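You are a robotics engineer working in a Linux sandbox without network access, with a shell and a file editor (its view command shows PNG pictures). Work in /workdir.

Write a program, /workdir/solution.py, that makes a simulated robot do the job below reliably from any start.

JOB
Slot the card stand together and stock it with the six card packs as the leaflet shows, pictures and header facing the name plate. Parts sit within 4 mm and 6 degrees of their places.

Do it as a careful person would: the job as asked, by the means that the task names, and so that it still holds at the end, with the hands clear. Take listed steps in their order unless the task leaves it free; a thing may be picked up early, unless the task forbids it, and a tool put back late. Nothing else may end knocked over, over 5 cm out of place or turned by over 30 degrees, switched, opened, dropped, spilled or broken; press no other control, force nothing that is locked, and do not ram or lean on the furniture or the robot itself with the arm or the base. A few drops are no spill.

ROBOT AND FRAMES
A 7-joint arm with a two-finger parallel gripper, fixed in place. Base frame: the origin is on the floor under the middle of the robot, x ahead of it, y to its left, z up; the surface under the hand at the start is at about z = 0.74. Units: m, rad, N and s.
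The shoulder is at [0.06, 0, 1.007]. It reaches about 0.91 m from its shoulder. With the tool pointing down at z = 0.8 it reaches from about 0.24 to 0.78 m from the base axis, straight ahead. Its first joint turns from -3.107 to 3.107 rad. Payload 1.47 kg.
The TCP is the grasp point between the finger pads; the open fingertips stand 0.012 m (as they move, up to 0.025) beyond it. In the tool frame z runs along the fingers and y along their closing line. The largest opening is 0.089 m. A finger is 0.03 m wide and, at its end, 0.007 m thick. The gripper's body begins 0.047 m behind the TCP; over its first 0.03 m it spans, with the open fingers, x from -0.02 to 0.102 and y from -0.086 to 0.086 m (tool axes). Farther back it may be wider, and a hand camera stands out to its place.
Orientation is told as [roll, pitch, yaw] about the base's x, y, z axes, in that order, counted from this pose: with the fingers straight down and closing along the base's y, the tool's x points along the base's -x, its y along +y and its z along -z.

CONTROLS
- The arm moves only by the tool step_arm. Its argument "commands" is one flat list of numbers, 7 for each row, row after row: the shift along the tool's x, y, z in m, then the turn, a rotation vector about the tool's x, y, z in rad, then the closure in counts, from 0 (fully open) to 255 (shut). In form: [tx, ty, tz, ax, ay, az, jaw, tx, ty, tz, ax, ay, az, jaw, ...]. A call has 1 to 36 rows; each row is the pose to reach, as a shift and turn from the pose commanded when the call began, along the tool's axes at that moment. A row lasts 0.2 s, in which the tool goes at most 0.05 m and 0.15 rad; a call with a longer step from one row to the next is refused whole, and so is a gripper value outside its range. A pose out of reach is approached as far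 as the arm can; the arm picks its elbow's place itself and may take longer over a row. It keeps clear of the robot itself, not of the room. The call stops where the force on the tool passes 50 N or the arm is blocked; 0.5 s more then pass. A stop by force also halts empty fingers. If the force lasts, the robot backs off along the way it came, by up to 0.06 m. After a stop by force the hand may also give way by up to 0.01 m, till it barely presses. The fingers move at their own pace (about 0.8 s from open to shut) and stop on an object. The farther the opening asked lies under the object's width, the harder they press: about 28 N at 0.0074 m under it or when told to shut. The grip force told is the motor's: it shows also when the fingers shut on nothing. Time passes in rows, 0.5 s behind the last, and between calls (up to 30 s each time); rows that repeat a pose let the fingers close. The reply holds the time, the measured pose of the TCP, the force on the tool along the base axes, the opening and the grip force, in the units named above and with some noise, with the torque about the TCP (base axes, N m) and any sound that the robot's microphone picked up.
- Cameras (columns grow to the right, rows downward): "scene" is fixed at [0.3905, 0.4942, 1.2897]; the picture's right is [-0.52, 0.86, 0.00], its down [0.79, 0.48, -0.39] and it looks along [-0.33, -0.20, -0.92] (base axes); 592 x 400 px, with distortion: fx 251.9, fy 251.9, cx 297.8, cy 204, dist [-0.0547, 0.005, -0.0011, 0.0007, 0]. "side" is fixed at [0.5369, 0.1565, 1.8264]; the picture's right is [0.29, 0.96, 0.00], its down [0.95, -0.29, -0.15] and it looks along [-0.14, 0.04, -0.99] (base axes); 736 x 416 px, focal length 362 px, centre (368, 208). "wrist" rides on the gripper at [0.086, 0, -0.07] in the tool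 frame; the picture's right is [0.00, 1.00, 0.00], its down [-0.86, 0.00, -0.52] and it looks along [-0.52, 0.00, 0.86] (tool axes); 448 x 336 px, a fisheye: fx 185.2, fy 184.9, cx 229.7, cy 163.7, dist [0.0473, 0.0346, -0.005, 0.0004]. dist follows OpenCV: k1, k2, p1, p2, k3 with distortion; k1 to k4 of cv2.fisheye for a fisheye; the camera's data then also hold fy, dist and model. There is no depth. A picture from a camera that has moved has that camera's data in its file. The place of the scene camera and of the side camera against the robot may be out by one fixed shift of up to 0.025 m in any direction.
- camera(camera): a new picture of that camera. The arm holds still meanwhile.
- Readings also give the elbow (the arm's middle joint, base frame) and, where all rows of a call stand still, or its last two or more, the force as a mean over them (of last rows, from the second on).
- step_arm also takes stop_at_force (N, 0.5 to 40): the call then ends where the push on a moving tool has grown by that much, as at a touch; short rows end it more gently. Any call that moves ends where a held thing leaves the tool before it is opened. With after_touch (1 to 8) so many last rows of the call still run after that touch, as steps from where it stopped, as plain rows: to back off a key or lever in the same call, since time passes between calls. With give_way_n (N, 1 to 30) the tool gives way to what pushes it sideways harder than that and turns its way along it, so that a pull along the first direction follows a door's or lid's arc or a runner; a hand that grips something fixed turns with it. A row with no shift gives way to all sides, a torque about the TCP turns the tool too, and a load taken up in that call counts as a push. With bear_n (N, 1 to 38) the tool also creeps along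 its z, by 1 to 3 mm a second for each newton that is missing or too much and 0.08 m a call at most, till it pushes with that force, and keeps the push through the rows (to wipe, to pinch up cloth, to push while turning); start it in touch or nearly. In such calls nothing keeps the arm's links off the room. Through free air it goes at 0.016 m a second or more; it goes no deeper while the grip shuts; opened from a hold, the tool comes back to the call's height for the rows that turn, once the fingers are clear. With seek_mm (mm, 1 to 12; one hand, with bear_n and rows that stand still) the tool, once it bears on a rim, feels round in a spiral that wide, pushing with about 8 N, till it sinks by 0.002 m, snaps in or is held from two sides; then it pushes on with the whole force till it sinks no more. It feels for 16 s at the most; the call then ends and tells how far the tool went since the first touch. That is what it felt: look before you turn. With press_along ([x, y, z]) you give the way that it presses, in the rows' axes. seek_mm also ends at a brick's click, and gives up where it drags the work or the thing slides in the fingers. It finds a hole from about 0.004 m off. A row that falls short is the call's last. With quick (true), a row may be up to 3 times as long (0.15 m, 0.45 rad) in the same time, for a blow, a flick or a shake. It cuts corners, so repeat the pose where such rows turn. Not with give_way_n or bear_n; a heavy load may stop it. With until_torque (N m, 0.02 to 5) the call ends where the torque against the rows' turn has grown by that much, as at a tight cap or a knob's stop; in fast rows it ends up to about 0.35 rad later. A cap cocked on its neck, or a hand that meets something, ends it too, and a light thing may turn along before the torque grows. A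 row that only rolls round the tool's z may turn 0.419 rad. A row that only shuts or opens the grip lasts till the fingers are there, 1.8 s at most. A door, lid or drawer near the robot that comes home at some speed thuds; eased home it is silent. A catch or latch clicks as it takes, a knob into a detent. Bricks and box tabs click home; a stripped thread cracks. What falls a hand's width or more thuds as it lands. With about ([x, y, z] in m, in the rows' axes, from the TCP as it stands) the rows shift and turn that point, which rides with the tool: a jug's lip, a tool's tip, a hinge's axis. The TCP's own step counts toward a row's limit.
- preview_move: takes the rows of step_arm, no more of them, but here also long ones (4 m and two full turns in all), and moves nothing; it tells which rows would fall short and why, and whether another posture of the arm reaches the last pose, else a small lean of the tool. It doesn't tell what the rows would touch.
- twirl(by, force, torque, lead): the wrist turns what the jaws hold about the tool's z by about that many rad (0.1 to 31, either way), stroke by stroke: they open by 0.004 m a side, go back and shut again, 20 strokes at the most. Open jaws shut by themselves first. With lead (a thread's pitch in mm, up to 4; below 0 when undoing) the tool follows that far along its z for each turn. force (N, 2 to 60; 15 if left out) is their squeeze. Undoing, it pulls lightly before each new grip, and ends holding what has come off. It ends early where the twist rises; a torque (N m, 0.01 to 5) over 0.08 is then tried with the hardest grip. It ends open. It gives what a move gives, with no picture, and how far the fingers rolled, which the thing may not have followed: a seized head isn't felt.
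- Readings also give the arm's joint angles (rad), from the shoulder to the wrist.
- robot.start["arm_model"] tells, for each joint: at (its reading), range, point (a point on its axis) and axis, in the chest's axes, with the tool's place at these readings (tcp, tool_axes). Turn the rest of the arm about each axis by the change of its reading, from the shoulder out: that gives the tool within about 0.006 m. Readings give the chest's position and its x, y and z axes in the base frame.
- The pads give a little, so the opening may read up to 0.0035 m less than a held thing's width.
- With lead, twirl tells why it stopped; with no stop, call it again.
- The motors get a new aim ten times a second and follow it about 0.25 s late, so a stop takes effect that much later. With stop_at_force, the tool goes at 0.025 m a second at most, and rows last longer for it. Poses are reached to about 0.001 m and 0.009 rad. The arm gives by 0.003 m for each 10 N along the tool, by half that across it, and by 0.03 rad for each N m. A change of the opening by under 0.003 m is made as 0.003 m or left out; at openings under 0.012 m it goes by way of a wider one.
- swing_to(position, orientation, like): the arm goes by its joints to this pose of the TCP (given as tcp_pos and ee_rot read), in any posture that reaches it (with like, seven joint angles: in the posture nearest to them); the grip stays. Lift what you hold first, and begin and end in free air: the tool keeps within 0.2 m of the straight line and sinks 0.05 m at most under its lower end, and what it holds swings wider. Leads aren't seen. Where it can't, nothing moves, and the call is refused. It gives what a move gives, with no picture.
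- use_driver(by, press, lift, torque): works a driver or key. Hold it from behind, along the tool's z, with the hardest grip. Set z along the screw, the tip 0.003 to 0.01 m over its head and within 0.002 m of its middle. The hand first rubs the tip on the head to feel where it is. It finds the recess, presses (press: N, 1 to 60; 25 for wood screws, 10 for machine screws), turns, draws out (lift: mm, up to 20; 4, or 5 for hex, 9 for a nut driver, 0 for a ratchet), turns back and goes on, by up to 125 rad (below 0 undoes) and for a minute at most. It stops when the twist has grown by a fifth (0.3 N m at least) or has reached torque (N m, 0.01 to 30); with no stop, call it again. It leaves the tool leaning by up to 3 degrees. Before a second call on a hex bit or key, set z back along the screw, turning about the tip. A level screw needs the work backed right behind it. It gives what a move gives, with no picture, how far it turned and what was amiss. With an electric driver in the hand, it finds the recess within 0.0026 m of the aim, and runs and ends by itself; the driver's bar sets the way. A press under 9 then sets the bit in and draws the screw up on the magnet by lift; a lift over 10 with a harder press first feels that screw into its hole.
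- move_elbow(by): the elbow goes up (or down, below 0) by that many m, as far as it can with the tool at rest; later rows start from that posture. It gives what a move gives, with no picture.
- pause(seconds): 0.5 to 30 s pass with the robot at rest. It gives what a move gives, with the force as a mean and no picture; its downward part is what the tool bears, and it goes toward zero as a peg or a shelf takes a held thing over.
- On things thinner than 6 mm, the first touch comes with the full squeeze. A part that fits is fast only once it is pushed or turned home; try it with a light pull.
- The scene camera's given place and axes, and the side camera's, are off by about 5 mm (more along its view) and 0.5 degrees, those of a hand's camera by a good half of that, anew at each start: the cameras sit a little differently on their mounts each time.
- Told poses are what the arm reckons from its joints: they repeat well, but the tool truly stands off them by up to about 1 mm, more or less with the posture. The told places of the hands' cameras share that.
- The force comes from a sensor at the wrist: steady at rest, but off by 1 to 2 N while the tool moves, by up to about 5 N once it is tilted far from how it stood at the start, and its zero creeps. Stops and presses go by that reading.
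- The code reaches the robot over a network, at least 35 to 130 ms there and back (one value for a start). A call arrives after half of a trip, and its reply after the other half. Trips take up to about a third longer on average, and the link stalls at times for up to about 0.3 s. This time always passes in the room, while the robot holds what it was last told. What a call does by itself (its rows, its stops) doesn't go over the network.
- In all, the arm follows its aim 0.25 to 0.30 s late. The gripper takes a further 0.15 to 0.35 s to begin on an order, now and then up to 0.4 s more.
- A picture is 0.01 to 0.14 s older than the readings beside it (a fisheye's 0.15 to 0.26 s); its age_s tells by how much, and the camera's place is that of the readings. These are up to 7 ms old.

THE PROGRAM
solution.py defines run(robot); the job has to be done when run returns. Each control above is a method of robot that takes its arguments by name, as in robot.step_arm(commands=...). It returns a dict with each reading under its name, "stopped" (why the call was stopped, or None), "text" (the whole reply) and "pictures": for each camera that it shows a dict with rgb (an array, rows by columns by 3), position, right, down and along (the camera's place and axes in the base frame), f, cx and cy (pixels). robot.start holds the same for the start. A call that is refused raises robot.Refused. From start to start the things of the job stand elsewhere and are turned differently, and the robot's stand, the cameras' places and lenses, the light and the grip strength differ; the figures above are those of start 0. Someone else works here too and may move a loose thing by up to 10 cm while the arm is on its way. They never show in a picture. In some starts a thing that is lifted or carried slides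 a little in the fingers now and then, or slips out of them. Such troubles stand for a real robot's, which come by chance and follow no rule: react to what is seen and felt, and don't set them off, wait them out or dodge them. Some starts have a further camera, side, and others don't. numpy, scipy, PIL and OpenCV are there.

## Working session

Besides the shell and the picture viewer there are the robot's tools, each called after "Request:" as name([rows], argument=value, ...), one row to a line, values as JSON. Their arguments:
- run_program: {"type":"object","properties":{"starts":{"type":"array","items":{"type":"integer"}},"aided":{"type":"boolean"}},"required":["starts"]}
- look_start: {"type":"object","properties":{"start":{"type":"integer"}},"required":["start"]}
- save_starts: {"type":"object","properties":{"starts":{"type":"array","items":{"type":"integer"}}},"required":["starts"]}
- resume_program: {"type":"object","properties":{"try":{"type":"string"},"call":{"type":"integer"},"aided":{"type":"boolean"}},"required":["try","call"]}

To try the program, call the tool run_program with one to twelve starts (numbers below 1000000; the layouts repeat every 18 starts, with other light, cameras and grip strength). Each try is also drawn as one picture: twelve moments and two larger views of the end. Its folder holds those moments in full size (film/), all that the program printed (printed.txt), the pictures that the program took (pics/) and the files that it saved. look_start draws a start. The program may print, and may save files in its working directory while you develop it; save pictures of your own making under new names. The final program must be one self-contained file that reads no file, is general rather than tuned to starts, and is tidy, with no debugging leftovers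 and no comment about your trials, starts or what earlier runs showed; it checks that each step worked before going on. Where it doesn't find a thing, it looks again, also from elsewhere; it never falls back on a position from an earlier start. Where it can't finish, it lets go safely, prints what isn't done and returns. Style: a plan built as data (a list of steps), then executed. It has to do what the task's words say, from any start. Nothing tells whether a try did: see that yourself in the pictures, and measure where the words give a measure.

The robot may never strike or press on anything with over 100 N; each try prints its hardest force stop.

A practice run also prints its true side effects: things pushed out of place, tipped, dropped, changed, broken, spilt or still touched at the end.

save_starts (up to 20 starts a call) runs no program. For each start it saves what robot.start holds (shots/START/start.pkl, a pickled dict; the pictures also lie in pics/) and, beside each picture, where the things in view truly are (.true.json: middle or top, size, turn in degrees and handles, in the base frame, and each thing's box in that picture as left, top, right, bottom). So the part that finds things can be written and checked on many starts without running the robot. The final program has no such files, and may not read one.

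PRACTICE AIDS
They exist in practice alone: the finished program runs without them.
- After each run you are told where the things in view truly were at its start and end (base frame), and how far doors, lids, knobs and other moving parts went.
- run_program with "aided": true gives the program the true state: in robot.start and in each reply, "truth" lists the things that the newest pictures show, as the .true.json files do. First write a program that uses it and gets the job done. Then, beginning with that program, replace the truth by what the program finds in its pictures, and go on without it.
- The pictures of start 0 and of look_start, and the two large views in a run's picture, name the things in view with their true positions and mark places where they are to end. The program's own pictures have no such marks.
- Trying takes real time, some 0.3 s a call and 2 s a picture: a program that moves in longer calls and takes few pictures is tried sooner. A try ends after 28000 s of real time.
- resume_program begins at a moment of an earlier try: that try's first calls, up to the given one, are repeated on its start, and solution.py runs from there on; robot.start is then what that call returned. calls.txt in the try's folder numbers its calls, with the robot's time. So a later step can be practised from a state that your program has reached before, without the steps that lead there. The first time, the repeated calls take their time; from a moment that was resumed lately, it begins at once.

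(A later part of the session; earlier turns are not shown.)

```bash
cd /workdir && cat src/a_geometry.py src/b_parts.py src/c_camera.py
```

```text
"""Slots the card stand together and stocks it with the six card packs."""
import contextlib
import functools
import itertools
from collections import namedtuple

import cv2
import numpy as np
from scipy.ndimage import distance_transform_edt
from scipy.spatial.transform import Rotation

MM = 0.001
DEG = np.pi / 180
X, Y, Z = np.eye(3)


class Trouble(Exception):
    """Something did not go as it should."""


# ---------------------------------------------------------------- poses

def frame(rotation=np.eye(3), position=(0, 0, 0)):
    pose = np.eye(4)
    pose[:3, :3], pose[:3, 3] = rotation, position
    return pose


def shift(x=0.0, y=0.0, z=0.0):
    return frame(position=(x, y, z))


def turn(axis, angle):
    return frame(Rotation.from_rotvec(np.multiply(axis, angle)).as_matrix())


def flat(x, y, z, yaw):
    return shift(x, y, z) @ turn(Z, yaw)


def twist(step):
    return frame(Rotation.from_rotvec(step[3:]).as_matrix(), step[:3])


def untwist(pose):
    return np.r_[pose[:3, 3], Rotation.from_matrix(pose[:3, :3]).as_rotvec()]


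def inverse(pose):
    return frame(pose[:3, :3].T, -pose[:3, :3].T @ pose[:3, 3])


def apply(pose, points):
    return np.asarray(points) @ pose[:3, :3].T + pose[:3, 3]


def unit(vectors):
    return vectors / (np.linalg.norm(vectors, axis=-1, keepdims=True) + 1e-12)


def yaw_of(pose):
    return np.arctan2(pose[1, 0], pose[0, 0])


def lean_of(tools):
    return np.arccos(np.clip(-tools[..., 2, 2], -1, 1))


def wrap(angle):
    return (angle + np.pi) % (2 * np.pi) - np.pi


def apart(a, b):
    """Distance and angle between two poses."""
    step = untwist(inverse(a) @ b)
    return np.linalg.norm(step[:3]), np.linalg.norm(step[3:])


# ---------------------------------------------------------------- shapes

EDGE_SPACING = 1.25 * MM


def box(x, y, z):
    """A box from its spans in mm, as its middle and half size in m."""
    spans = np.array([x, y, z], float) * MM
    return np.array([spans.mean(1), np.ptp(spans, axis=1) / 2])


def within(boxes, points):
    return (np.abs(points[:, None] - boxes[:, 0]) < boxes[:, 1]).all(2).any(1)


def lowest(pose, boxes):
    return (apply(pose, boxes[:, 0])[:, 2] - boxes[:, 1] @ np.abs(pose[2, :3])).min()


def oblong(u, v):
    return [(u[0], v[0]), (u[1], v[0]), (u[1], v[1]), (u[0], v[1])]


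def prism(outline, axis, span, only=None):
    """Edges of an anticlockwise outline (mm) drawn out along an axis.

    An edge is its two ends and, for each of its faces, the normal and the way across.
    """
    w, u, v = np.roll(np.eye(3), -axis, axis=0)
    ring = [(a * u + b * v) * MM for a, b in outline]
    low, high = (w * s * MM for s in span)
    edges = []
    for k, here in enumerate(ring):
        before, after = ring[k - 1], ring[(k + 1) % len(ring)]
        out, last = unit(np.cross(after - here, w)), unit(np.cross(here - before, w))
        depth = -out * min(np.ptp(np.array(ring) @ out), 0.03)
        edges.append((here + high, after + high, w, depth, out, low - high))
        edges.append((here + low, after + low, -w, depth, out, high - low))
        if np.cross(last, out) @ w > 0.5:
            edges.append((here + low, here + high, last, before - here, out, after - here))
    return [e for e in edges if only is None or only((e[0] + e[1]) / 2 / MM)]


def mark(outline, axis, level, facing):
    """Edges of an outline drawn on a face."""
    edges = prism(outline, axis, (level, level))
    normal = np.eye(3)[axis] * facing
    return [(a, b, normal, across, normal, -unit(across)) for a, b, n, across, _, _ in edges if n[axis] > 0.5]


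class Shape:
    """A thing's edges, as points to look for in pictures, and the boxes that it fills."""

    def __init__(self, edges, boxes):
        self.boxes = np.array(boxes)
        rows, order = [], []
        for a, b, *faces in edges:
            half = max(0, int((np.linalg.norm(b - a) / 2 - 1.2 * MM) / EDGE_SPACING))
            order += range(-half, half + 1)
            rows += [[(a + b) / 2 + unit(b - a) * k * EDGE_SPACING, unit(b - a), *faces] for k in range(-half, half + 1)]
        rows = np.array(rows).reshape(-1, 6, 3)
        self.points, self.tangents, self.order = rows[:, 0], rows[:, 1], np.array(order, int)
        self.normals, self.across = rows[:, [2, 4]], rows[:, [3, 5]]


class Body:
    """A thing with a pose, which may ride on another."""

    def __init__(self, name, shape, pose, parent=None):
        self.name, self.shape, self.local, self.parent = name, shape, pose, parent

    @property
    def pose(self):
        return self.local if self.parent is None else self.parent.pose @ self.local

    def put(self, pose, parent=None):
        self.parent = parent
        self.local = pose if parent is None else inverse(parent.pose) @ pose

    def chain(self):
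        return [self] + (self.parent.chain() if self.parent else [])

# ---------------------------------------------------------------- the robot

SHOULDER = np.array([0.06, 0.0, 1.007])
DOWN = frame(np.diag([-1.0, 1.0, -1.0]))
CAMERA = shift(0.0863, 0, -0.0687) @ turn(Y, -31.18 * DEG) @ turn(Z, 90 * DEG)
FULL_OPENING = 0.0889


def fingertip(width):
    """How far the fingertips stand beyond the TCP at an opening."""
    return np.sqrt(0.055 ** 2 - (width / 2 - 0.009) ** 2) - 0.0299


@functools.lru_cache(maxsize=64)
def hand_boxes(width):
    """The hand in the tool frame: each finger from its pad up, then body and wrist, and last the camera."""
    half, tip = width / 2 / MM, fingertip(width) / MM
    boxes = []
    for side in (1, -1):
        for wide, y, z in ((15.5, (0, 7), (39, 0)), (9, (7, 13.5), (39, 9.5)), (15.5, (0, 18), (52, 38)),
                           (13, (0, 35), (72, 51))):
            boxes.append(box((-wide, wide), (side * (half + y[0]), side * (half + y[1])), (tip - z[0], tip - z[1])))
        boxes.append(box((-8, 8), (side * 30, side * (52 + 0.78 * half)), (-85, -33 - 0.3 * half)))
    return np.array(boxes + [box((-27, 27), (-52, 52), (-90, -45)), box((-36, 36), (-52, 52), (-150, -90)),
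                             box((-58, -30), (-22, 22), (-123, -81)), box((-52, 52), (-52, 52), (-290, -150)),
                             box((70, 113), (-14, 14), (-102, -62)), box((30, 80), (-7, 7), (-135, -88))])


def reach_left(tool):
    """How much farther the arm could stretch at this pose."""
    axis = tool[..., :3, 2]
    wrist = tool[..., :3, 3] - 0.247 * axis - SHOULDER
    return 0.6488 - np.hypot((wrist * axis).sum(-1), np.linalg.norm(np.cross(wrist, axis), axis=-1) - 0.076)


WRIST_BOXES = np.array([box((-62, 125), (-70, 70), (-60, 55))])
FOREARM_BOXES = np.array([box((-330, 0), (-65, 65), (-62, 62))])
UPPER_ARM, FOREARM = 0.2977, 0.3512


def arm_links(tool):
    """Pose and boxes of the wrist and of the forearm, with the elbow up."""
    axis = tool[:3, 2]
    top = tool[:3, 3] - 0.247 * axis - SHOULDER
    outward = top
    for _ in range(3):
        across = unit(outward - axis * (outward @ axis))
        wrist = top - 0.076 * across
        span, sideways = np.linalg.norm(wrist), unit(np.cross(Z, wrist))
        bend = np.arccos(min(1, (FOREARM ** 2 + span ** 2 - UPPER_ARM ** 2) / (2 * FOREARM * span)))
        forearm, outward = (unit(wrist) * np.cos(a) + np.cross(sideways, unit(wrist)) * np.sin(a) for a in (bend, bend + 0.22))
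    return [(frame(np.array([across, np.cross(axis, across), axis]).T, SHOULDER + wrist), WRIST_BOXES),
            (frame(np.array([forearm, sideways, np.cross(forearm, sideways)]).T, SHOULDER + wrist), FOREARM_BOXES)]


# ---------------------------------------------------------------- the kit (mm)

TABLE, MAT = 0.740, 0.746
PLY = (-2.5, 2.5)
SLOT_ROWS = (-52.5, -17.5, 17.5, 52.5)
STEP_TOPS = (42, 76, 110, 144)


def notch(middle, mouth, floor):
    """A slot with a chamfered mouth, as it is met going anticlockwise round a panel."""
    way = np.sign(floor - mouth)
    half = [(4.7, mouth), (3.2, mouth + 3 * way), (3.2, floor)]
    return [(middle - way * w, v) for w, v in half] + [(middle + way * w, v) for w, v in half[::-1]]


def side_shape(inward):
    outline = [(-65, 11.5), (-55, 11.5), (-55, 0), (55, 0), (55, 11.5), (65, 11.5)]
    boxes, edges = [box(PLY, (-55, 55), (0, 12))], []
    for row, top in zip(SLOT_ROWS[::-1], STEP_TOPS[::-1]):
        outline += [(min(row + 13.1, 65), top), *notch(row, top, top - 16), (max(row - 12.4, -65), top)]
        boxes.append(box(PLY, (row - 12.4, 65), (max(top - 34, 11.5), top)))
        if top > STEP_TOPS[0]:
            boxes.append(box(PLY, (row - 17, row), (top - 34, top - 17)))
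            ledge = sorted((2.5 * inward, 9.5 * inward)), (row - 28.5, row - 6.5), (top - 64, top - 59)
            boxes.append(box(*ledge))
            edges += prism(oblong(*ledge[:2]), 2, ledge[2], lambda at: abs(at[0]) > 4 and at[2] > top - 60)
    return Shape(edges + prism(outline, 0, PLY), boxes)


def panel_shape(height, depth, arch=0):
    top = [(80 * np.cos(a), height + arch * np.sin(a)) for a in np.linspace(0, np.pi, 15)] if arch else []
    outline = [(-98, 0), *notch(-85, 0, depth), *notch(85, 0, depth), (98, 0), (98, height), *top, (-98, height)]
    boxes = [box((-98, 98), PLY, (0, height))]
    boxes += [box((-x, x), PLY, (height, z - 0.3)) for x, z in top[1:7]]
    return Shape(prism([(z, x) for x, z in outline[::-1]], 1, PLY), boxes)


def block_shape(*blocks, marks=(), only=None):
    edges = [edge for x, y, z in blocks for edge in prism(oblong(x, y), 2, z, only)]
    return Shape(edges + list(marks), [box(*block) for block in blocks])


PLINTH = block_shape(((-105, 105), (-75, 75), (-18, 0)), only=lambda at: at[2] > -5 and at[1] > -70,
                     marks=[edge for x in (-85, 85) for edge in mark(oblong((x - 3.2, x + 3.2), (-56, 56)), 2, 0, 1)])
LEFT_SIDE, RIGHT_SIDE = side_shape(1), side_shape(-1)
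LOW_RAIL, TALL_RAIL, HEADER = panel_shape(38, 12.5), panel_shape(72, 46.5), panel_shape(100, 46.5, arch=25)
SHELF = block_shape(((-81, 81), (-14.4, 14.4), (0, 4)), ((-2, 2), (-14.4, 14.4), (4, 53)))
PACK = block_shape(((-38, 38), (-10, 10), (-38, 38)), marks=mark(oblong((-30.5, 30.5), (-30.5, 30.5)), 1, -10, -1))
FRONT = PACK.normals[..., 1] < -0.5
PACK.across[FRONT] = 7.5 * MM * unit(PACK.across[FRONT])
RACK = block_shape(((-60, 60), (-14, 264), (0, 18)), only=lambda at: at[2] > 10)
LEAFLET = block_shape(((-211, 211), (0, 303), (-4, 0)))

SHAPES = {"left side": LEFT_SIDE, "right side": RIGHT_SIDE, "low rail": LOW_RAIL, "tall rail": TALL_RAIL, "header": HEADER,
          "shelf": SHELF, "rose pack": PACK, "sunflower pack": PACK, "strawberry pack": PACK, "plinth": PLINTH, "rack": RACK}

FIXTURES = PLINTH, RACK
PLYWOOD = LEFT_SIDE, RIGHT_SIDE, LOW_RAIL, TALL_RAIL, SHELF
QUARTERS = [turn(Y, k * 90 * DEG) for k in range(4)]
HALF_TURN = turn(Z, np.pi)

# How a thing may be found on a level face.
LIES = {shape: [np.eye(4), *(turn(axis, angle * DEG) for axis in axes for angle in (-90, 90))] for shape, axes in (
    (PLINTH, ()), (RACK, ()), (PACK, [X]), (SHELF, [X]), (LOW_RAIL, [X]), (TALL_RAIL, [X]), (HEADER, [X]),
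    (LEFT_SIDE, [Y]), (RIGHT_SIDE, [Y]))}

# How a part may be set down on the mat, best first.
RESTS = {shape: LIES[shape][1:] for shape in (LEFT_SIDE, RIGHT_SIDE, LOW_RAIL, TALL_RAIL, HEADER)}
RESTS.update({SHELF: LIES[SHELF], PACK: [*LIES[PACK][:2], *QUARTERS[1::2]]})
RESTS = {shape: [shift(*-apply(lie, shape.points.mean(0))[:2], -lowest(lie, shape.boxes)) @ lie for lie in lies]
         for shape, lies in RESTS.items()}

# How a panel can stand in a slot of the rack.
STANCES = {shape: [np.eye(4), *(shift(z=0.098) @ QUARTERS[k] @ shift(z=-height / 2) for k in (1, 3))]
           for shape, height in ((LOW_RAIL, 0.038), (TALL_RAIL, 0.072), (HEADER, 0.1))}
STANCES.update({shape: [turn(Z, -90 * DEG), turn(Z, -90 * DEG) @ shift(z=0.065) @ turn(X, -90 * DEG) @ shift(z=-0.072)]
                for shape in (LEFT_SIDE, RIGHT_SIDE)})

# The panels as they are packed, in the frame of the rack, whose origin lies on the mat under the first slot.
RACK_SLOTS = [(name, flat(0, y * MM, 0.006, yaw * DEG)) for name, y, yaw in (
    ("low rail", 0, 0), ("tall rail", 45, 0), ("tall rail", 90, 0),
    ("left side", 140, -90), ("right side", 195, -90), ("header", 250, 0))]

# The bench, in a frame on the middle of the mat: mat, table and the bounds of the working space.
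BENCH = block_shape(((-389, 389), (-284, 284), (-6, 0)), ((-670, 620), (-300, 590), (-50, -6)),
                    ((650, 700), (-900, 900), (0, 900)), only=lambda at: at[2] > -1 and at[0] < 400)
MAT_SIZE = 2 * BENCH.boxes[0, 1, :2]
LEAFLET_PLACE = shift(0, 0.088, 0.004) @ turn(X, 60 * DEG)

# ---------------------------------------------------------------- pictures

LENS_CIRCLE = 222
EDGE_NOISE = 0.8
PROFILE_STEP = 0.25


class Picture:
    """A picture in linear light, with its lens, the hand that took it and the camera's mount on that hand."""

    def __init__(self, data, mount, width):
        self.rgb = data["rgb"].astype(np.float32) ** 2 / 255
        axes = np.array([data["right"], data["down"], data["along"]]).T
        told = frame(Rotation.from_matrix(axes).as_matrix(), data["position"])
        self.hand, self.mount, self.width = Body("hand", None, told @ inverse(CAMERA)), mount, width
        self.focal = np.array([data["f"], data.get("fy", data["f"])])
        self.centre = np.array([data["cx"], data["cy"]])
        self.dist = data["dist"]
        spots = self.grid()[60:280:7, 70:380:7].reshape(-1, 2)
        self.grain = np.percentile(edge_profiles(self, spots, np.tile((0.6, 0.8), (len(spots), 1)), PROFILE_STEP), 45)

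    @property
    def pose(self):
        return self.hand.pose @ self.mount.local

    def bend(self, angle):
        k, a2 = self.dist, angle * angle
        return angle * (1 + a2 * (k[0] + a2 * (k[1] + a2 * (k[2] + a2 * k[3]))))

    def pixels(self, local):
        """Pixels of points given in the camera's frame."""
        off = np.hypot(local[..., 0], local[..., 1]) + 1e-12
        return local[..., :2] * (self.bend(np.arctan2(off, local[..., 2])) / off)[..., None] * self.focal + self.centre

    def project(self, points):
        return self.pixels(apply(inverse(self.pose), points))

    def grid(self):
        return np.stack(np.indices(self.rgb.shape[:2])[::-1], axis=-1)

    def rays(self):
        """The direction of each pixel, in the base frame."""
        plane, angles = (self.grid() - self.centre) / self.focal, np.linspace(0, 1.5, 200)
        angle = np.interp(np.linalg.norm(plane, axis=-1, keepdims=True), self.bend(angles), angles)
        return np.dstack([unit(plane) * np.sin(angle), np.cos(angle)]) @ self.pose[:3, :3].T

    def inside(self, pixels, margin=3):
        framed = (pixels > margin) & (pixels < np.array(self.rgb.shape[1::-1]) - 1 - margin)
        return framed.all(-1) & (np.linalg.norm(pixels - self.centre, axis=-1) < LENS_CIRCLE - margin)


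def sample(image, pixels, method=cv2.INTER_LINEAR):
    grid = pixels.astype(np.float32).reshape(-1, pixels.shape[-2], 2)
    values = cv2.remap(image, grid, None, method)
    return values.reshape(pixels.shape[:-1] + image.shape[2:])


def hidden(eye, points, pose, boxes, grow=0.0):
    """Which points lie behind one of the boxes, seen from the eye."""
    back = inverse(pose)
    start = apply(back, points)
    way = apply(back, eye) - start
    way = np.where(np.abs(way) < 1e-9, 1e-9, way)[:, None]
    middle = (boxes[:, 0] - start[:, None]) / way
    half = (boxes[:, 1] + grow) / np.abs(way)
    return (np.maximum((middle - half).max(-1), 0) < np.minimum((middle + half).min(-1), 1)).any(-1)


def in_view(picture, points, things):
    """Which points neither the hand nor one of these things hides."""
    eye, shows = picture.pose[:3, 3], np.ones(len(points), bool)
    points = points + 0.004 * unit(eye - points)
    blockers = [(body.pose, body.shape.boxes, MM) for body in things if body.shape is not BENCH]
    for pose, boxes, grow in [(picture.hand.pose, hand_boxes(picture.width)[:-2], 2 * MM), *blockers]:
        if shows.any():
            shows[shows] = ~hidden(eye, points[shows], pose, boxes, grow)
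    return shows


def give(x=0.0, y=0.0, z=0.0, roll=0.0, pitch=0.0, yaw=0.0):
    """How far a pose may be off, along and about its own axes, in mm and degrees."""
    return np.r_[np.array([x, y, z]) * MM, np.array([roll, pitch, yaw]) * DEG] + 1e-7


def clear_edges(picture, body, things):
    """The edge points of a body that the picture shows well: their numbers, pixels and normals."""
    shape, pose, eye = body.shape, body.pose, picture.pose[:3, 3]
    to_camera = inverse(picture.pose) @ pose
    pixels = picture.pixels(apply(to_camera, shape.points))
    along = picture.pixels(apply(to_camera, shape.points + EDGE_SPACING * shape.tangents)) - pixels
    stride = np.ceil(2.2 / np.linalg.norm(along, axis=1).clip(1e-3)).astype(int)
    index = np.flatnonzero(picture.inside(pixels, 6) & (stride < 12) & (shape.order % stride == 0))
    points, normals = shape.points[index], unit(along)[:, ::-1] * (1, -1)
    facing = np.einsum("nkj,nj->nk", shape.normals[index], apply(inverse(pose), eye) - points) > 0
    spread = picture.pixels(apply(to_camera, points[:, None] + shape.across[index])) - pixels[index, None]
    spread = np.abs(np.einsum("nkj,nj->nk", spread, normals[index])) * facing
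    index = index[(spread >= 2.4).any(1) & ~((spread > 0.35) & (spread < 2.4)).any(1)]
    raised = apply(pose, shape.points + 0.3 * MM * shape.normals.sum(1))
    index = index[~hidden(eye, raised[index], pose, shape.boxes)]
    index = index[in_view(picture, raised[index], [other for other in things if other is not body])]
    return index, pixels[index], normals[index]


def edge_profiles(picture, pixels, normals, reach):
    """How strong a colour step there is at each offset from the pixels, along their normals."""
    count = int(reach / PROFILE_STEP) + 3
    lines = pixels[:, None] + PROFILE_STEP * np.arange(-count, count + 1)[:, None] * normals[:, None]
    sideways = (normals[:, ::-1] * (1, -1))[:, None]
    colours = sum(sample(picture.rgb, lines + k * sideways, cv2.INTER_CUBIC) for k in (-1, 0, 1)) / 3
    slope = colours[:, 6:] - colours[:, :-6]
    grey = slope.mean(-1, keepdims=True)
    level = 1.6 * cv2.blur(colours.mean(-1), (21, 1))[:, 3:-3].clip(0) + 4
    return np.sqrt(grey[..., 0] ** 2 + 1.5 * ((slope - grey) ** 2).sum(-1)) / level


def nearest_edges(profiles):
    """The likeliest edge in each profile: its offset and its strength."""
    left, middle, right = profiles[:, :-2], profiles[:, 1:-1], profiles[:, 2:]
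    at = PROFILE_STEP * (np.arange(middle.shape[1]) - middle.shape[1] // 2)
    rank = np.sqrt(middle) * np.exp(-(at / at[-1]) ** 2) * ((middle >= left) & (middle > right))
    rows, best = np.arange(len(profiles)), rank.argmax(1)
    left, middle, right = left[rows, best], middle[rows, best], right[rows, best]
    fine = 0.5 * (left - right) / np.minimum(left - 2 * middle + right, -1e-6)
    return at[best] + PROFILE_STEP * fine.clip(-0.8, 0.8), middle * (rank[rows, best] > 0)


def edge_slopes(picture, body, index, normals, movers):
    """The pixels of edge points, and how far each goes along its normal with each shift and turn of each mover."""
    back = inverse(picture.pose)
    local = apply(back @ body.pose, body.shape.points[index])
    pixels = picture.pixels(local)
    slope = ((picture.pixels(local[:, None] + 1e-5 * np.eye(3)) - pixels[:, None]) * normals[:, None]).sum(-1) / 1e-5
    rows = np.zeros((len(index), len(movers), 6))
    links = [(link, back @ link.pose, 1) for link in body.chain()]
    for link, pose, sign in [*links, (picture.hand, back @ picture.hand.pose, -1), (picture.mount, np.eye(4), -1)]:
        if link in movers:
            both = np.hstack([slope @ pose[:3, :3], np.cross(local - pose[:3, 3], slope) @ pose[:3, :3]])
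            rows[:, movers.index(link)] += sign * both
    return pixels, rows


def search(profiles, offsets, slopes):
    """The move, in units of its give, that brings the most points onto edges; found by narrowing samples."""
    random = np.random.default_rng(0)
    spread = np.percentile(np.linalg.norm(slopes, axis=1), 80)
    tries, size = np.vstack([np.zeros(6), 1.2 * random.normal(size=(900, 6))]), 1.0
    while True:
        blur = int(0.3 * size * spread / PROFILE_STEP)
        table = cv2.dilate(profiles / (profiles + 0.1), np.ones((1, 2 * blur + 1)))
        at = ((offsets + tries @ slopes.T) / PROFILE_STEP + table.shape[1] / 2).astype(int).clip(0, table.shape[1] - 1)
        best = tries[np.argsort(0.15 * (tries ** 2).sum(1) - table[np.arange(len(table)), at].sum(1))[:20]]
        if size * spread < 0.7:
            return best[0]
        size *= 0.4
        tries = np.vstack([best, np.repeat(best, 20, axis=0) + size * random.normal(size=(400, 6))])


def fit(pictures, bodies, things, free):
    """Moves what is free, each within its give, till the bodies' edges lie on the edges in the pictures.

    Gives, for each body, how many of its edge points were found and how many should show, for the edges along each axis.
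    """
    movers, sigma = list(free), np.array(list(free.values()))
    total = np.zeros_like(sigma)

    def visible():
        sights = [(picture, body, *clear_edges(picture, body, things)) for picture in pictures for body in bodies]
        return [sight for sight in sights if len(sight[2])]

    def advance(step):
        total[:] += step
        for mover, part in zip(movers, step * sigma):
            mover.local = mover.local @ twist(part)

    sights = visible()
    if sights and movers:
        slopes = np.vstack([edge_slopes(p, body, index, normals, movers)[1] for p, body, index, _, normals in sights]) * sigma
        spread = np.linalg.norm(slopes, axis=2)
        reach = min(3 * np.percentile(np.linalg.norm(spread, axis=1), 99) + 2, 40)
        profiles = np.vstack([edge_profiles(p, pixels, normals, reach) for p, _, _, pixels, normals in sights])
        step = np.zeros_like(sigma)
        for k in np.flatnonzero(spread.max(0) > 1):
            mine = spread[:, k] > 1e-3
            step[k] = search(profiles[mine], np.einsum("nmj,mj->n", slopes[mine], step), slopes[mine, k])
        advance(step)
    for reach in (3, 2, 1.75)[:3 if movers else 1]:
        matches, found = [], {body: np.zeros((2, 3)) for body in bodies}
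        for picture, body, index, pixels, normals in visible():
            offset, strength = nearest_edges(edge_profiles(picture, pixels, normals, reach))
            weight = np.clip((strength - 1.2 * picture.grain) / 0.1, 0, 1)
            axes = np.abs(body.shape.tangents[index]).argmax(1)
            found[body] += np.bincount(axes, (strength > 2.5 * picture.grain) & (np.abs(offset) < 1), 3), np.bincount(axes, None, 3)
            matches.append((picture, body, index, pixels + offset[:, None] * normals, normals, weight))
        for scale in np.geomspace(reach / 2, reach / 4.5, 3 if movers else 0):
            matrix, vector = np.eye(total.size), -total.ravel()
            for picture, body, index, target, normals, weight in matches:
                pixels, rows = edge_slopes(picture, body, index, normals, movers)
                rows, miss = (rows * sigma).reshape(len(index), -1), ((target - pixels) * normals).sum(1)
                trust = weight / (1 + (miss / scale) ** 2) ** 2 / EDGE_NOISE ** 2
                matrix += rows.T @ (rows * trust[:, None])
                vector += rows.T @ (trust * miss)
            advance(np.linalg.solve(matrix, vector).reshape(total.shape))
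    return found


def share(found):
    hits, count = found.sum(1)
    return hits / (count + 2)


def amiss(found, least):
    """Whether too few edges were found, in all or along one axis, for a thing to be where it was looked for."""
    hits, count = found
    return hits.sum() + 5 < least * count.sum() or (hits + 3 < 0.75 * least * count).any()
```

```bash
cd /workdir && cat src/d_finder.py
```

```text
# ---------------------------------------------------------------- finding things

GROUND = np.stack(np.meshgrid(np.arange(-1.2, 1.3, 0.006), np.arange(-1.2, 1.2, 0.006), MAT), axis=-1)[:, :, 0]
SPACE = np.mgrid[-0.36:0.6:0.009, -0.31:0.34:0.009, 0.002:0.2:0.012].reshape(3, -1).T


def white_of(pictures):
    """The colour of white things, from the brightest pixels that are not burnt out."""
    colours = np.vstack([picture.rgb[::4, ::4].reshape(-1, 3) for picture in pictures])
    colours = colours[colours.max(1) < 235]
    return np.median(colours[colours.min(1) > np.percentile(colours.min(1), 85)], axis=0)


def blue_ground(picture):
    """Which points of the ground the picture shows in the mat's blue."""
    pixels = picture.project(GROUND)
    red, green, blue = np.moveaxis(sample(cv2.blur(picture.rgb, (3, 3)), pixels) / white_of([picture]), -1, 0)
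    mask = picture.inside(pixels) & (blue > 1.55 * red + 0.01) & (blue > 1.2 * green)
    return cv2.morphologyEx(mask.astype(np.uint8), cv2.MORPH_OPEN, np.ones((4, 4))) > 0


def mat_frame(points):
    """The frame on the middle of the mat, with y away from the robot, or None if these points do not span it."""
    fits = []
    for yaw in np.arange(0, 360, 0.25) * DEG:
        low, high = np.percentile(points[::3] @ turn(Z, yaw)[:3, :2], (0.2, 99.8), axis=0)
        if high[0] - low[0] > high[1] - low[1] and low[1] + high[1] > 0:
            fits.append((np.prod(high - low), yaw, low, high))
    _, yaw, low, high = min(fits)
    if (np.abs(high - low - MAT_SIZE) < (0.03, 0.06)).all():
        return turn(Z, yaw) @ shift((low[0] + high[0]) / 2, low[1] + MAT_SIZE[1] / 2, MAT)
    return None


# Each hue is a range of log(red / green) and log(blue / green): its two ends and its width.
HUES = {
    "blue": ((-0.48, 0.72), (-0.22, 0.47), 0.08),
    "white": ((-0.03, 0.02), (0.16, -0.13), 0.07),
    "walnut": ((0.24, -0.1), (0.62, -0.52), 0.08),
    "pine": ((0.21, -0.42), (0.47, -0.8), 0.08),
    "oak": ((0.26, -0.2), (0.8, -1.2), 0.15),
    "plum": ((1.3, 0.62), (1.7, 0.8), 0.12),
    "pink": ((0.62, 0.24), (0.9, 0.33), 0.1),
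    "yellow": ((0.27, -1.35), (0.44, -2.7), 0.14),
    "red": ((1.6, 0.15), (2.3, 0.22), 0.25),
}
CARD = ("white", box((-30, 30), (-11, -9), (-30, 30))), (None, box((-20, 20), (-11, -9), (-24, 24)))

# The hue of each thing, and the patches on it that have another.
LOOKS = {
    "bench": ("white", ("blue", BENCH.boxes[0] + (0 * Z, np.full(3, 0.1 * MM)))),
    "rack": ("oak",),
    "plinth": ("walnut", ("white", box((-50, 50), (-74, -61), (-1, 1)))),
    "left side": ("oak",), "right side": ("oak",), "low rail": ("oak",), "tall rail": ("oak",),
    "header": ("plum", ("white", box((-52, 52), (-3, -2), (89, 114)))),
    "shelf": ("pine",),
    "rose pack": ("pink", *CARD), "sunflower pack": ("yellow", *CARD), "strawberry pack": ("red", *CARD),
}


def hue_numbers(name, points):
    """The hue at points on a thing, as its number; one past the last for what has no one hue."""
    ground, *patches = LOOKS.get(name, (None,))
    hues = [*HUES, None]
    numbers = np.full(len(points), hues.index(ground))
    for hue, (middle, half) in patches:
        numbers[(np.abs(points - middle) < half).all(1)] = hues.index(hue)
    return numbers


def skin(family):
    """Points spread evenly over a thing and what rides on it, in no order, with their normals and hues."""
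    rows = []
    for body in family:
        boxes, seat = body.shape.boxes, inverse(family[0].pose) @ body.pose
        areas = np.cumsum(np.repeat(4 * np.prod(boxes[:, 1], axis=1, keepdims=True) / boxes[:, 1], 2))
        ranks = np.linspace(0, 1, int(areas[-1] / (4 * MM) ** 2))
        steps = np.outer(np.arange(len(ranks)) + 0.5, 1.1673039782614 ** -np.arange(1.0, 5)) % 1
        faces = np.searchsorted(areas, steps[:, 3] * areas[-1])
        normals = np.eye(3)[faces // 2 % 3] * (faces % 2 * 2 - 1)[:, None]
        points = boxes[faces // 6, 0] + boxes[faces // 6, 1] * np.where(normals == 0, 2 * steps[:, :3] - 1, normals)
        bare = ~within(boxes, points + 0.1 * MM * normals)
        rows.append(np.column_stack([apply(seat, points), normals @ seat[:3, :3].T, hue_numbers(body.name, points), ranks])[bare])
    rows = np.vstack(rows)
    rows = rows[np.argsort(rows[:, 7])]
    rows = rows[rows[:, 6] < len(HUES)]
    return rows[:, :3], rows[:, 3:6], rows[:, 6].astype(int)


class Sight:
    """What a picture shows that the known things do not account for."""

    def __init__(self, picture, white, things):
        self.picture, self.rays = picture, picture.rays().reshape(-1, 3)
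        light = np.log(cv2.GaussianBlur(picture.rgb, (0, 0), 0.8) / white + 0.004).reshape(-1, 3)
        chroma = light[:, ::2] - light[:, 1:2]
        self.hues = np.ones((len(HUES) + 1, len(chroma)), np.float32)
        for k, (start, end, width) in enumerate(HUES.values()):
            way, off = np.subtract(end, start), chroma - start
            off -= np.clip(off @ way / (way @ way), 0, 1)[:, None] * way
            self.hues[k] = 1 / (1 + ((off ** 2).sum(1) / width ** 2) ** 2)
        self.vague = 0.3 - 0.6 * self.hues[2:-1].max(0)
        self.depth = np.where(picture.inside(picture.grid()), 9.0, 0.0).ravel()
        self.known, self.faces = 1 - self.hues[5:-1].max(0), np.zeros(len(chroma), np.float32)
        self.cover(None, picture.hand.pose, hand_boxes(picture.width)[:-2] + (0 * Z, np.full(3, 2 * MM)))
        for body in things:
            self.cover(body.name, body.pose, body.shape.boxes)

    def cover(self, name, pose, boxes):
        """Takes a known thing into account: it hides what is behind it and explains its own hue."""
        eye = apply(inverse(pose), self.picture.pose[:3, 3])
        for middle, half in boxes:
            towards = pose[:3, :3] @ (middle - eye)
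            clear = towards @ towards - half @ half
            index = np.flatnonzero(self.rays @ towards > (np.sqrt(clear) if clear > 0 else -np.inf))
            ways = self.rays[index] @ pose[:3, :3] + 1e-12
            through, across = (middle - eye) / ways, half / np.abs(ways)
            near = (through - across).max(1)
            hit = (near > 0) & (near < (through + across).min(1)) & (near < self.depth[index])
            index, points = index[hit], eye + ways[hit] * near[hit, None]
            self.depth[index], self.known[index] = near[hit], self.hues[hue_numbers(name, points), index]
            plain = name in LOOKS and name not in PRINTS
            self.faces[index] = plain * (self.faces.max() + 1 + (through - across)[hit].argmax(1))

    def lookup(self, local):
        """For points in the camera's frame: their pixels' numbers, their distances and whether they show."""
        height, width = self.picture.rgb.shape[:2]
        column, row = np.moveaxis(self.picture.pixels(local) + 0.5, -1, 0).astype(int)
        index = row.clip(0, height - 1) * width + column.clip(0, width - 1)
        distance = np.sqrt(np.einsum("...j,...j", local, local))
        return index, distance, distance < self.depth[index] + 0.004

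    def gains(self, index, hues):
        """How much better than the known things these hues fit at these pixels, and how far that can be told."""
        own, known = self.hues[hues, index], self.known[index]
        return own - known + (1 - own) * (1 - known) * self.vague[index], 1 - own * known

    def strange_edges(self):
        """For each pixel: whether a new edge could be told there, how far off the nearest one is, in pixels,
        and the normal of the plane through that edge and the eye, in the camera's frame."""
        picture, size = self.picture, self.picture.rgb.shape[:2]
        light = np.log(cv2.GaussianBlur(picture.rgb, (0, 0), 0.6) + 3)
        slope = ((np.gradient(light, axis=1) + 1j * np.gradient(light, axis=0)) ** 2).sum(-1)
        slope = cv2.GaussianBlur(slope.real, (0, 0), 0.9) + 1j * cv2.GaussianBlur(slope.imag, (0, 0), 0.9)
        strength, angle = np.sqrt(np.abs(slope)).astype(np.float32), np.angle(slope) / 2
        across = np.dstack([np.cos(angle), np.sin(angle)])
        ridge = strength >= np.maximum(*(sample(strength, picture.grid() + way * across) for way in (1, -1)))
        faces = self.faces.reshape(size)
        telling = (faces > 0) & (cv2.morphologyEx(faces, cv2.MORPH_GRADIENT, np.ones((3, 3))) == 0)
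        edges = telling & ridge & (strength > 0.03 + 2 * np.median(strength[telling])) & (self.hues[0].reshape(size) < 0.7)
        rays = (self.rays @ picture.pose[:3, :3]).reshape(*size, 3)
        along = np.gradient(rays, axis=0) * across[..., :1] - np.gradient(rays, axis=1) * across[..., 1:]
        distance, nearest = distance_transform_edt(~edges, return_indices=True)
        return telling.ravel(), distance.ravel(), unit(np.cross(rays, along))[tuple(nearest)].reshape(-1, 3)


class Hunt:
    """The search for one thing, with what rides on it, in what the pictures leave unexplained."""

    def __init__(self, sights, family, bench):
        self.sights, self.shape, self.bench = sights, family[0].shape, bench
        self.points, self.normals, self.hues = skin(family)
        self.middle = (self.points.min(0) + self.points.max(0)) / 2
        self.random = np.random.default_rng(len(sights))
        self.level, self.tried = True, []

    def gain(self, poses, count):
        """How much of the pictures the thing would explain in each pose, and what part that is of all that would show."""
        total, most = np.zeros((2, len(poses)))
        for sight in self.sights:
            seen = inverse(sight.picture.pose) @ poses
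            turned = seen[:, :3, :3].transpose(0, 2, 1)
            local = self.points[:count] @ turned + seen[:, None, :3, 3]
            index, distance, shows = sight.lookup(local)
            gain, telling = sight.gains(index, self.hues[:count])
            weight = shows * (-np.einsum("npj,npj->np", local, self.normals[:count] @ turned) / distance).clip(0)
            total, most = total + (weight * gain).mean(1), most + (weight * telling).mean(1)
        return total, total / (most + 0.1)

    def merits(self, poses, count):
        total, purity = self.gain(poses, count)
        return total * np.abs(purity) ** 1.5

    def grounded(self, poses):
        floor = MAT - (poses[..., 2, :3] @ self.points[:300].T).min(-1)
        poses[..., 2, 3] = floor if self.level else np.maximum(floor - 0.007, poses[..., 2, 3])
        return poses

    def seeds(self, count):
        """Random poses through the places that show the thing's hue from all sides."""
        space = apply(self.bench, SPACE[SPACE[:, 2] < 0.1] if self.level else SPACE)
        votes = np.zeros(len(space))
        for sight in self.sights:
            index, _, shows = sight.lookup(apply(inverse(sight.picture.pose), space))
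            gain, _ = sight.gains(index, np.bincount(self.hues).argmax())
            votes += shows * np.where(gain < 0, 2 * gain, gain)
        chances = (votes - 0.25 * votes.max()).clip(1e-9)
        poses = np.tile(np.eye(4), (count, 1, 1))
        if self.level:
            yaws = Rotation.from_rotvec(np.outer(self.random.uniform(0, 2 * np.pi, count), Z)).as_matrix()
            poses[:, :3, :3] = yaws @ self.random.choice(LIES[self.shape], count)[:, :3, :3]
        else:
            poses[:, :3, :3] = Rotation.from_quat(self.random.normal(size=(count, 4))).as_matrix()
        through = np.einsum("nij,nj->ni", poses[:, :3, :3], self.random.choice(self.points, count))
        poses[:, :3, 3] = self.random.choice(space, count, p=chances / chances.sum()) - through
        return self.grounded(poses)

    def climb(self, poses, sizes, count):
        """Improves each pose by random moves of these sizes."""
        freedom, tries = ((1, 1, 0, 0, 0, 18), 16) if self.level else ((1, 1, 1, 18, 18, 18), 32)
        for size in sizes:
            steps = size * self.random.normal(size=(len(poses), tries, 6)) * freedom
            steps *= self.random.random(steps.shape) < 0.7 * (np.arange(tries) > 0)[:, None]
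            turns = Rotation.from_rotvec(steps[..., 3:].reshape(-1, 3)).as_matrix().reshape(-1, tries, 3, 3)
            moved = np.repeat(poses[:, None], tries, axis=1)
            moved[..., :3, :3] = turns @ moved[..., :3, :3]
            moved[..., :3, 3] += steps[..., :3] + (poses[:, None] - moved)[..., :3, :3] @ self.middle
            merits = self.merits(self.grounded(moved).reshape(-1, 4, 4), count).reshape(-1, tries)
            poses = moved[np.arange(len(poses)), merits.argmax(1)]
        return poses

    def best(self, poses, count, keep):
        """The best of these poses on the bench, leaving out those that fill the same space as a better or a tried one."""
        spread, kept = np.diag(2 * self.points.std(0)), list(self.tried)

        def bulk(pose):
            return np.c_[pose[:3, :3] @ spread @ pose[:3, :3].T, apply(pose, self.middle)]

        bulks = [bulk(pose) for pose in kept]
        for pose in poses[np.argsort(-self.merits(poses, count))[:20 * keep]]:
            fresh = not bulks or np.linalg.norm(np.array(bulks) - bulk(pose), axis=(1, 2)).min() > 0.014
            if fresh and apply(inverse(self.bench) @ pose, self.middle)[0] > SPACE[0, 0] and len(kept) < len(self.tried) + keep:
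                kept.append(pose)
                bulks.append(bulk(pose))
        return np.array(kept[len(self.tried):]).reshape(-1, 4, 4)

    def flipped(self, poses):
        """Each pose with its half turns, which fill about the same space."""
        middle = max(self.shape.boxes, key=lambda box: box[1].prod())[0]
        flips = [shift(*middle) @ turn(axis, np.pi) @ shift(*-middle) for axis in (0 * Z, Z, X, Y)]
        return (poses[:, None] @ np.array(flips[:2 if self.shape in FIXTURES else 4])).reshape(-1, 4, 4)

    def candidates(self, level):
        """A few new poses that fit the hues well: flat on the bench, or else in any way."""
        self.level = level
        poses = self.best(self.seeds(4000 if level else 9000), 60, 40)
        poses = self.best(self.climb(poses, np.geomspace(0.015, 0.005, 6), 80), 300, 8)
        poses = self.best(self.climb(self.flipped(poses), np.geomspace(0.008, 0.003, 5), 160), 600, 6)
        poses = self.climb(poses, np.geomspace(0.004, 0.001, 5), 400)
        self.tried += list(poses)
        return poses


class Trace(Hunt):
    """The same search by edges instead of hues, for wood that has fallen on wood."""

    def __init__(self, sights, family, bench):
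        super().__init__(sights, family, bench)
        self.maps = [sight.strange_edges() for sight in sights]
        self.order = self.random.permutation(len(self.shape.points))

    def merits(self, poses, count):
        """How much more of the thing's edges would lie on new edges in the pictures than by chance."""
        shape, chosen, total = self.shape, self.order[:count], np.zeros(len(poses))
        for sight, (telling, off, planes) in zip(self.sights, self.maps):
            seen = inverse(sight.picture.pose) @ poses
            turned = seen[:, :3, :3].transpose(0, 2, 1)
            local, tangents = shape.points[chosen] @ turned + seen[:, None, :3, 3], shape.tangents[chosen] @ turned
            index, distance, shows = sight.lookup(local)
            facing = np.minimum(*(np.einsum("npj,npj->np", local, shape.normals[chosen, k] @ turned) for k in (0, 1))) < 0
            length = np.sqrt(1.001 - (np.einsum("npj,npj->np", local, tangents) / distance) ** 2)
            askew = np.einsum("npj,npj->np", planes[index], tangents) / length
            match = 1 / (1 + (off[index] / 1.5) ** 2 + (askew / 0.15) ** 2)
            total += (shows * facing * telling[index] * length * (match - 0.15)).mean(1)
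        return total

    def wires(self):
        """Points in space, with their directions, that lie on new edges in three pictures or more."""
        points = []
        for sight, (_, off, _) in zip(self.sights, self.maps):
            if (off == 0).any():
                index, eye = self.random.choice(np.flatnonzero(off == 0), 60000), sight.picture.pose[:3, 3]
                distance = sight.depth[index] - 0.004 - 0.2 * self.random.random(len(index)) ** 2
                points.append(eye + sight.rays[index] * distance[:, None])
        points, normals = np.vstack([*points, Z]), []
        for sight, (_, off, planes) in zip(self.sights, self.maps):
            index, _, shows = sight.lookup(apply(inverse(sight.picture.pose), points))
            normals.append((shows & (off[index] < 1.1))[:, None] * planes[index] @ sight.picture.pose[:3, :3].T)
        normals = np.stack(normals, axis=1)
        likely = np.argsort(-normals.any(2).sum(1))[:20000]
        points, normals = points[likely], normals[likely]
        spread, axes = np.linalg.eigh(normals.transpose(0, 2, 1) @ normals)
        votes = (normals.any(2) * (np.abs(normals @ axes[..., :1])[..., 0] < 0.07)).sum(1) + spread[:, 1].clip(0, 0.3)
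        best = np.argsort(-votes)[:1500]
        return points[best], axes[best, :, 0]

    def seeds(self, count):
        """Random poses that lay an edge of the thing along such a point."""
        points, ways = self.wires()
        wire, own = self.random.integers(len(points), size=count), self.random.choice(self.order, count)
        frames = []
        for first in (ways[wire] * self.random.choice((1, -1), (count, 1)), self.shape.tangents[own]):
            second = unit(np.cross(first, self.random.normal(size=(count, 3))))
            frames.append(np.stack([first, second, np.cross(first, second)], axis=2))
        poses = np.tile(np.eye(4), (count, 1, 1))
        poses[:, :3, :3] = frames[0] @ frames[1].transpose(0, 2, 1)
        poses[:, :3, 3] = points[wire] - np.einsum("nij,nj->ni", poses[:, :3, :3], self.shape.points[own])
        return poses


def leeway(body, along, across):
    """The give of a thing, in mm and degrees alike: as it slides on a level face, and as it lifts or tips."""
    up = np.abs(body.pose[2, :3])
    across *= body.shape not in FIXTURES
    return give(*(along + (across - along) * up), *(across + (along - across) * up))


def settled(body):
    """The pose of a thing made to rest flat on the table, the mat or the plinth, or None if it does not."""
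    pose = body.pose
    down = np.abs(pose[2, :3]).argmax()
    axis = np.cross(pose[:3, down] * np.sign(pose[2, down]), Z)
    pose = frame(turn(axis, 1)[:3, :3] @ pose[:3, :3], pose[:3, 3])
    drop = min((level - lowest(pose, body.shape.boxes) for level in (TABLE, MAT, MAT + 0.018)), key=abs)
    return shift(z=drop) @ pose if np.linalg.norm(axis) < 2 * DEG and abs(drop) < 2.5 * MM else None


def find(sights, family, things, hints=()):
    """Looks for a thing in the pictures, first where hinted, and puts it where it fits best. Tells whether it fits well."""
    body, pictures, bench = family[0], [sight.picture for sight in sights], things[0].pose
    hunt, rivals = Hunt(sights, family, bench), [Hunt(sights, [Body(name, PACK, bench)], bench) for name in PRINTS]
    trace = Trace(sights, family, bench) if body.shape in PLYWOOD else None
    trials = [(0, 0, 0, body.pose, 0)]

    def weigh(poses, tipping):
        for pose in poses:
            body.put(pose)
            for size in (4, 1.5):
                found = sum(fit(pictures, family, things + family, {body: leeway(body, size, tipping * size)}).values())
            (total,), (purity,) = hunt.gain(body.pose[None], 1500)
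            own = body.shape is not PACK or all(rival.gain(body.pose[None], 1500)[0] < total + 0.01 for rival in rivals)
            lines = trace.merits(body.pose[None], 2000)[0] if trace else 0
            signs = total * (own and purity > 0.08) + max(0, lines - 0.2)
            free = body.shape not in (SHELF, PACK) or Room(things).gap(body.pose, body.shape.boxes) > -0.004
            sound = share(found) * (free and signs > 0.05 and found[0].sum() > 25 and not amiss(found, 0.6))
            trials.append((signs * sound ** 4, sound, len(trials), body.pose, (total, purity, lines, share(found))))

    weigh(hints, 0.5)
    for way, level in ((hunt, True), (hunt, body.shape in FIXTURES), (trace, False)) * 2:
        if way and max(trials)[1] < 0.82:
            poses = way.candidates(level)
            weigh(poses[:2] if body.shape in FIXTURES else poses, 0.7 if level else 1)
    if body.shape not in (*FIXTURES, PACK) and max(trials)[1]:
        weigh(hunt.flipped(max(trials)[3][None])[1:], 1)
    poses = np.array([max(trials)[3], max(trials)[3] @ HALF_TURN])
    body.put(poses[hunt.merits(poses, 5000).argmax() if body.shape in (PLINTH, PACK, HEADER) else 0])
    body.found = trials
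    return max(trials)[1] > 0.68


# The ink of each picture in tenths, every ten degrees clockwise from the top on two circles (mm).
# The sunflower's heart sits a little above the middle.
PRINTS = {
    "rose pack": {19: "000288870000000005775000000057770000", 23: "000028710000000001660000000007710000"},
    "sunflower pack": {8: "999999999887665555555556678899999999", 9: "999998876555555555555555555567889999"},
    "strawberry pack": {19: "338700999986600757077799980067675207", 23: "017110023001010200004268757043041000"},
}
CLOCK = np.array([(np.sin(a), 0, np.cos(a)) for a in np.arange(36) * 10 * DEG])
SQUARE = CLOCK / np.abs(CLOCK).max(1, keepdims=True)


def true_turn(pictures, body, things):
    """The turn that brings a pack's pose in line with its printed front, or None if the pictures ask for none."""
    circles, hue = PRINTS[body.name], np.array(HUES[LOOKS[body.name][0]][0])
    spots = np.vstack([*(radius * CLOCK for radius in circles), 27 * SQUARE, 34 * SQUARE]) * MM - 0.0102 * Y
    inks, scores = np.array([list(map(int, circle)) for circle in circles.values()]) / 10, np.zeros((2, 4))
    for picture, (side, flip) in itertools.product(pictures, enumerate((np.eye(4), HALF_TURN))):
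        pose, eye = body.pose @ flip, picture.pose[:3, 3]
        points, sight = apply(pose, spots), pose[:3, 3] - eye
        pixels, facing = picture.project(points), unit(sight) @ pose[:3, 1]
        shows = (picture.inside(pixels) & in_view(picture, points, [b for b in things if b is not body])).reshape(4, 36)
        rim, sharpness = shows[2] & shows[3], facing / np.linalg.norm(sight)
        if facing < 0.25 or rim.sum() < 8:
            continue
        colours = sample(picture.rgb, pixels.reshape(4, 36, 2)) + 0.5
        tint = np.log(colours[3, rim] / colours[2, rim])
        framed = np.median((tint[:, ::2] - tint[:, 1:2]) @ hue) / (hue @ hue)
        scores[side] += min(1, 0.3 * sharpness, 1.5 * rim.mean() * facing) * np.clip(5 * framed - 1, -1, 1)
        paper = np.max([np.roll(colours[2, :, 1] * shows[2], k) for k in range(-2, 3)], axis=0)
        clear = shows[:2] & (paper > 0)
        if framed > 0.2 and clear.any(1).all():
            def pattern(ink):
                return np.concatenate([row[ok] - row[ok].mean() for row, ok in zip(ink, clear)])
            seen = pattern(-np.minimum(colours[:2, :, 1] / (paper + 1e-6), 1))
            misfits = np.array([((seen - pattern(np.roll(inks, 9 * k, axis=1))) ** 2).sum() for k in range(4)])
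            scores[side] -= min(1, 0.15 * sharpness) ** 2 * clear.mean() * (misfits - misfits.min()) / (72 * inks.var())
    scores[0] += 0.15
    scores[:, 0] += 0.05
    side, quarter = np.unravel_index(scores.argmax(), scores.shape)
    true_turn.scores = scores
    return (np.eye(4), HALF_TURN)[side] @ QUARTERS[quarter] if side or quarter else None
```

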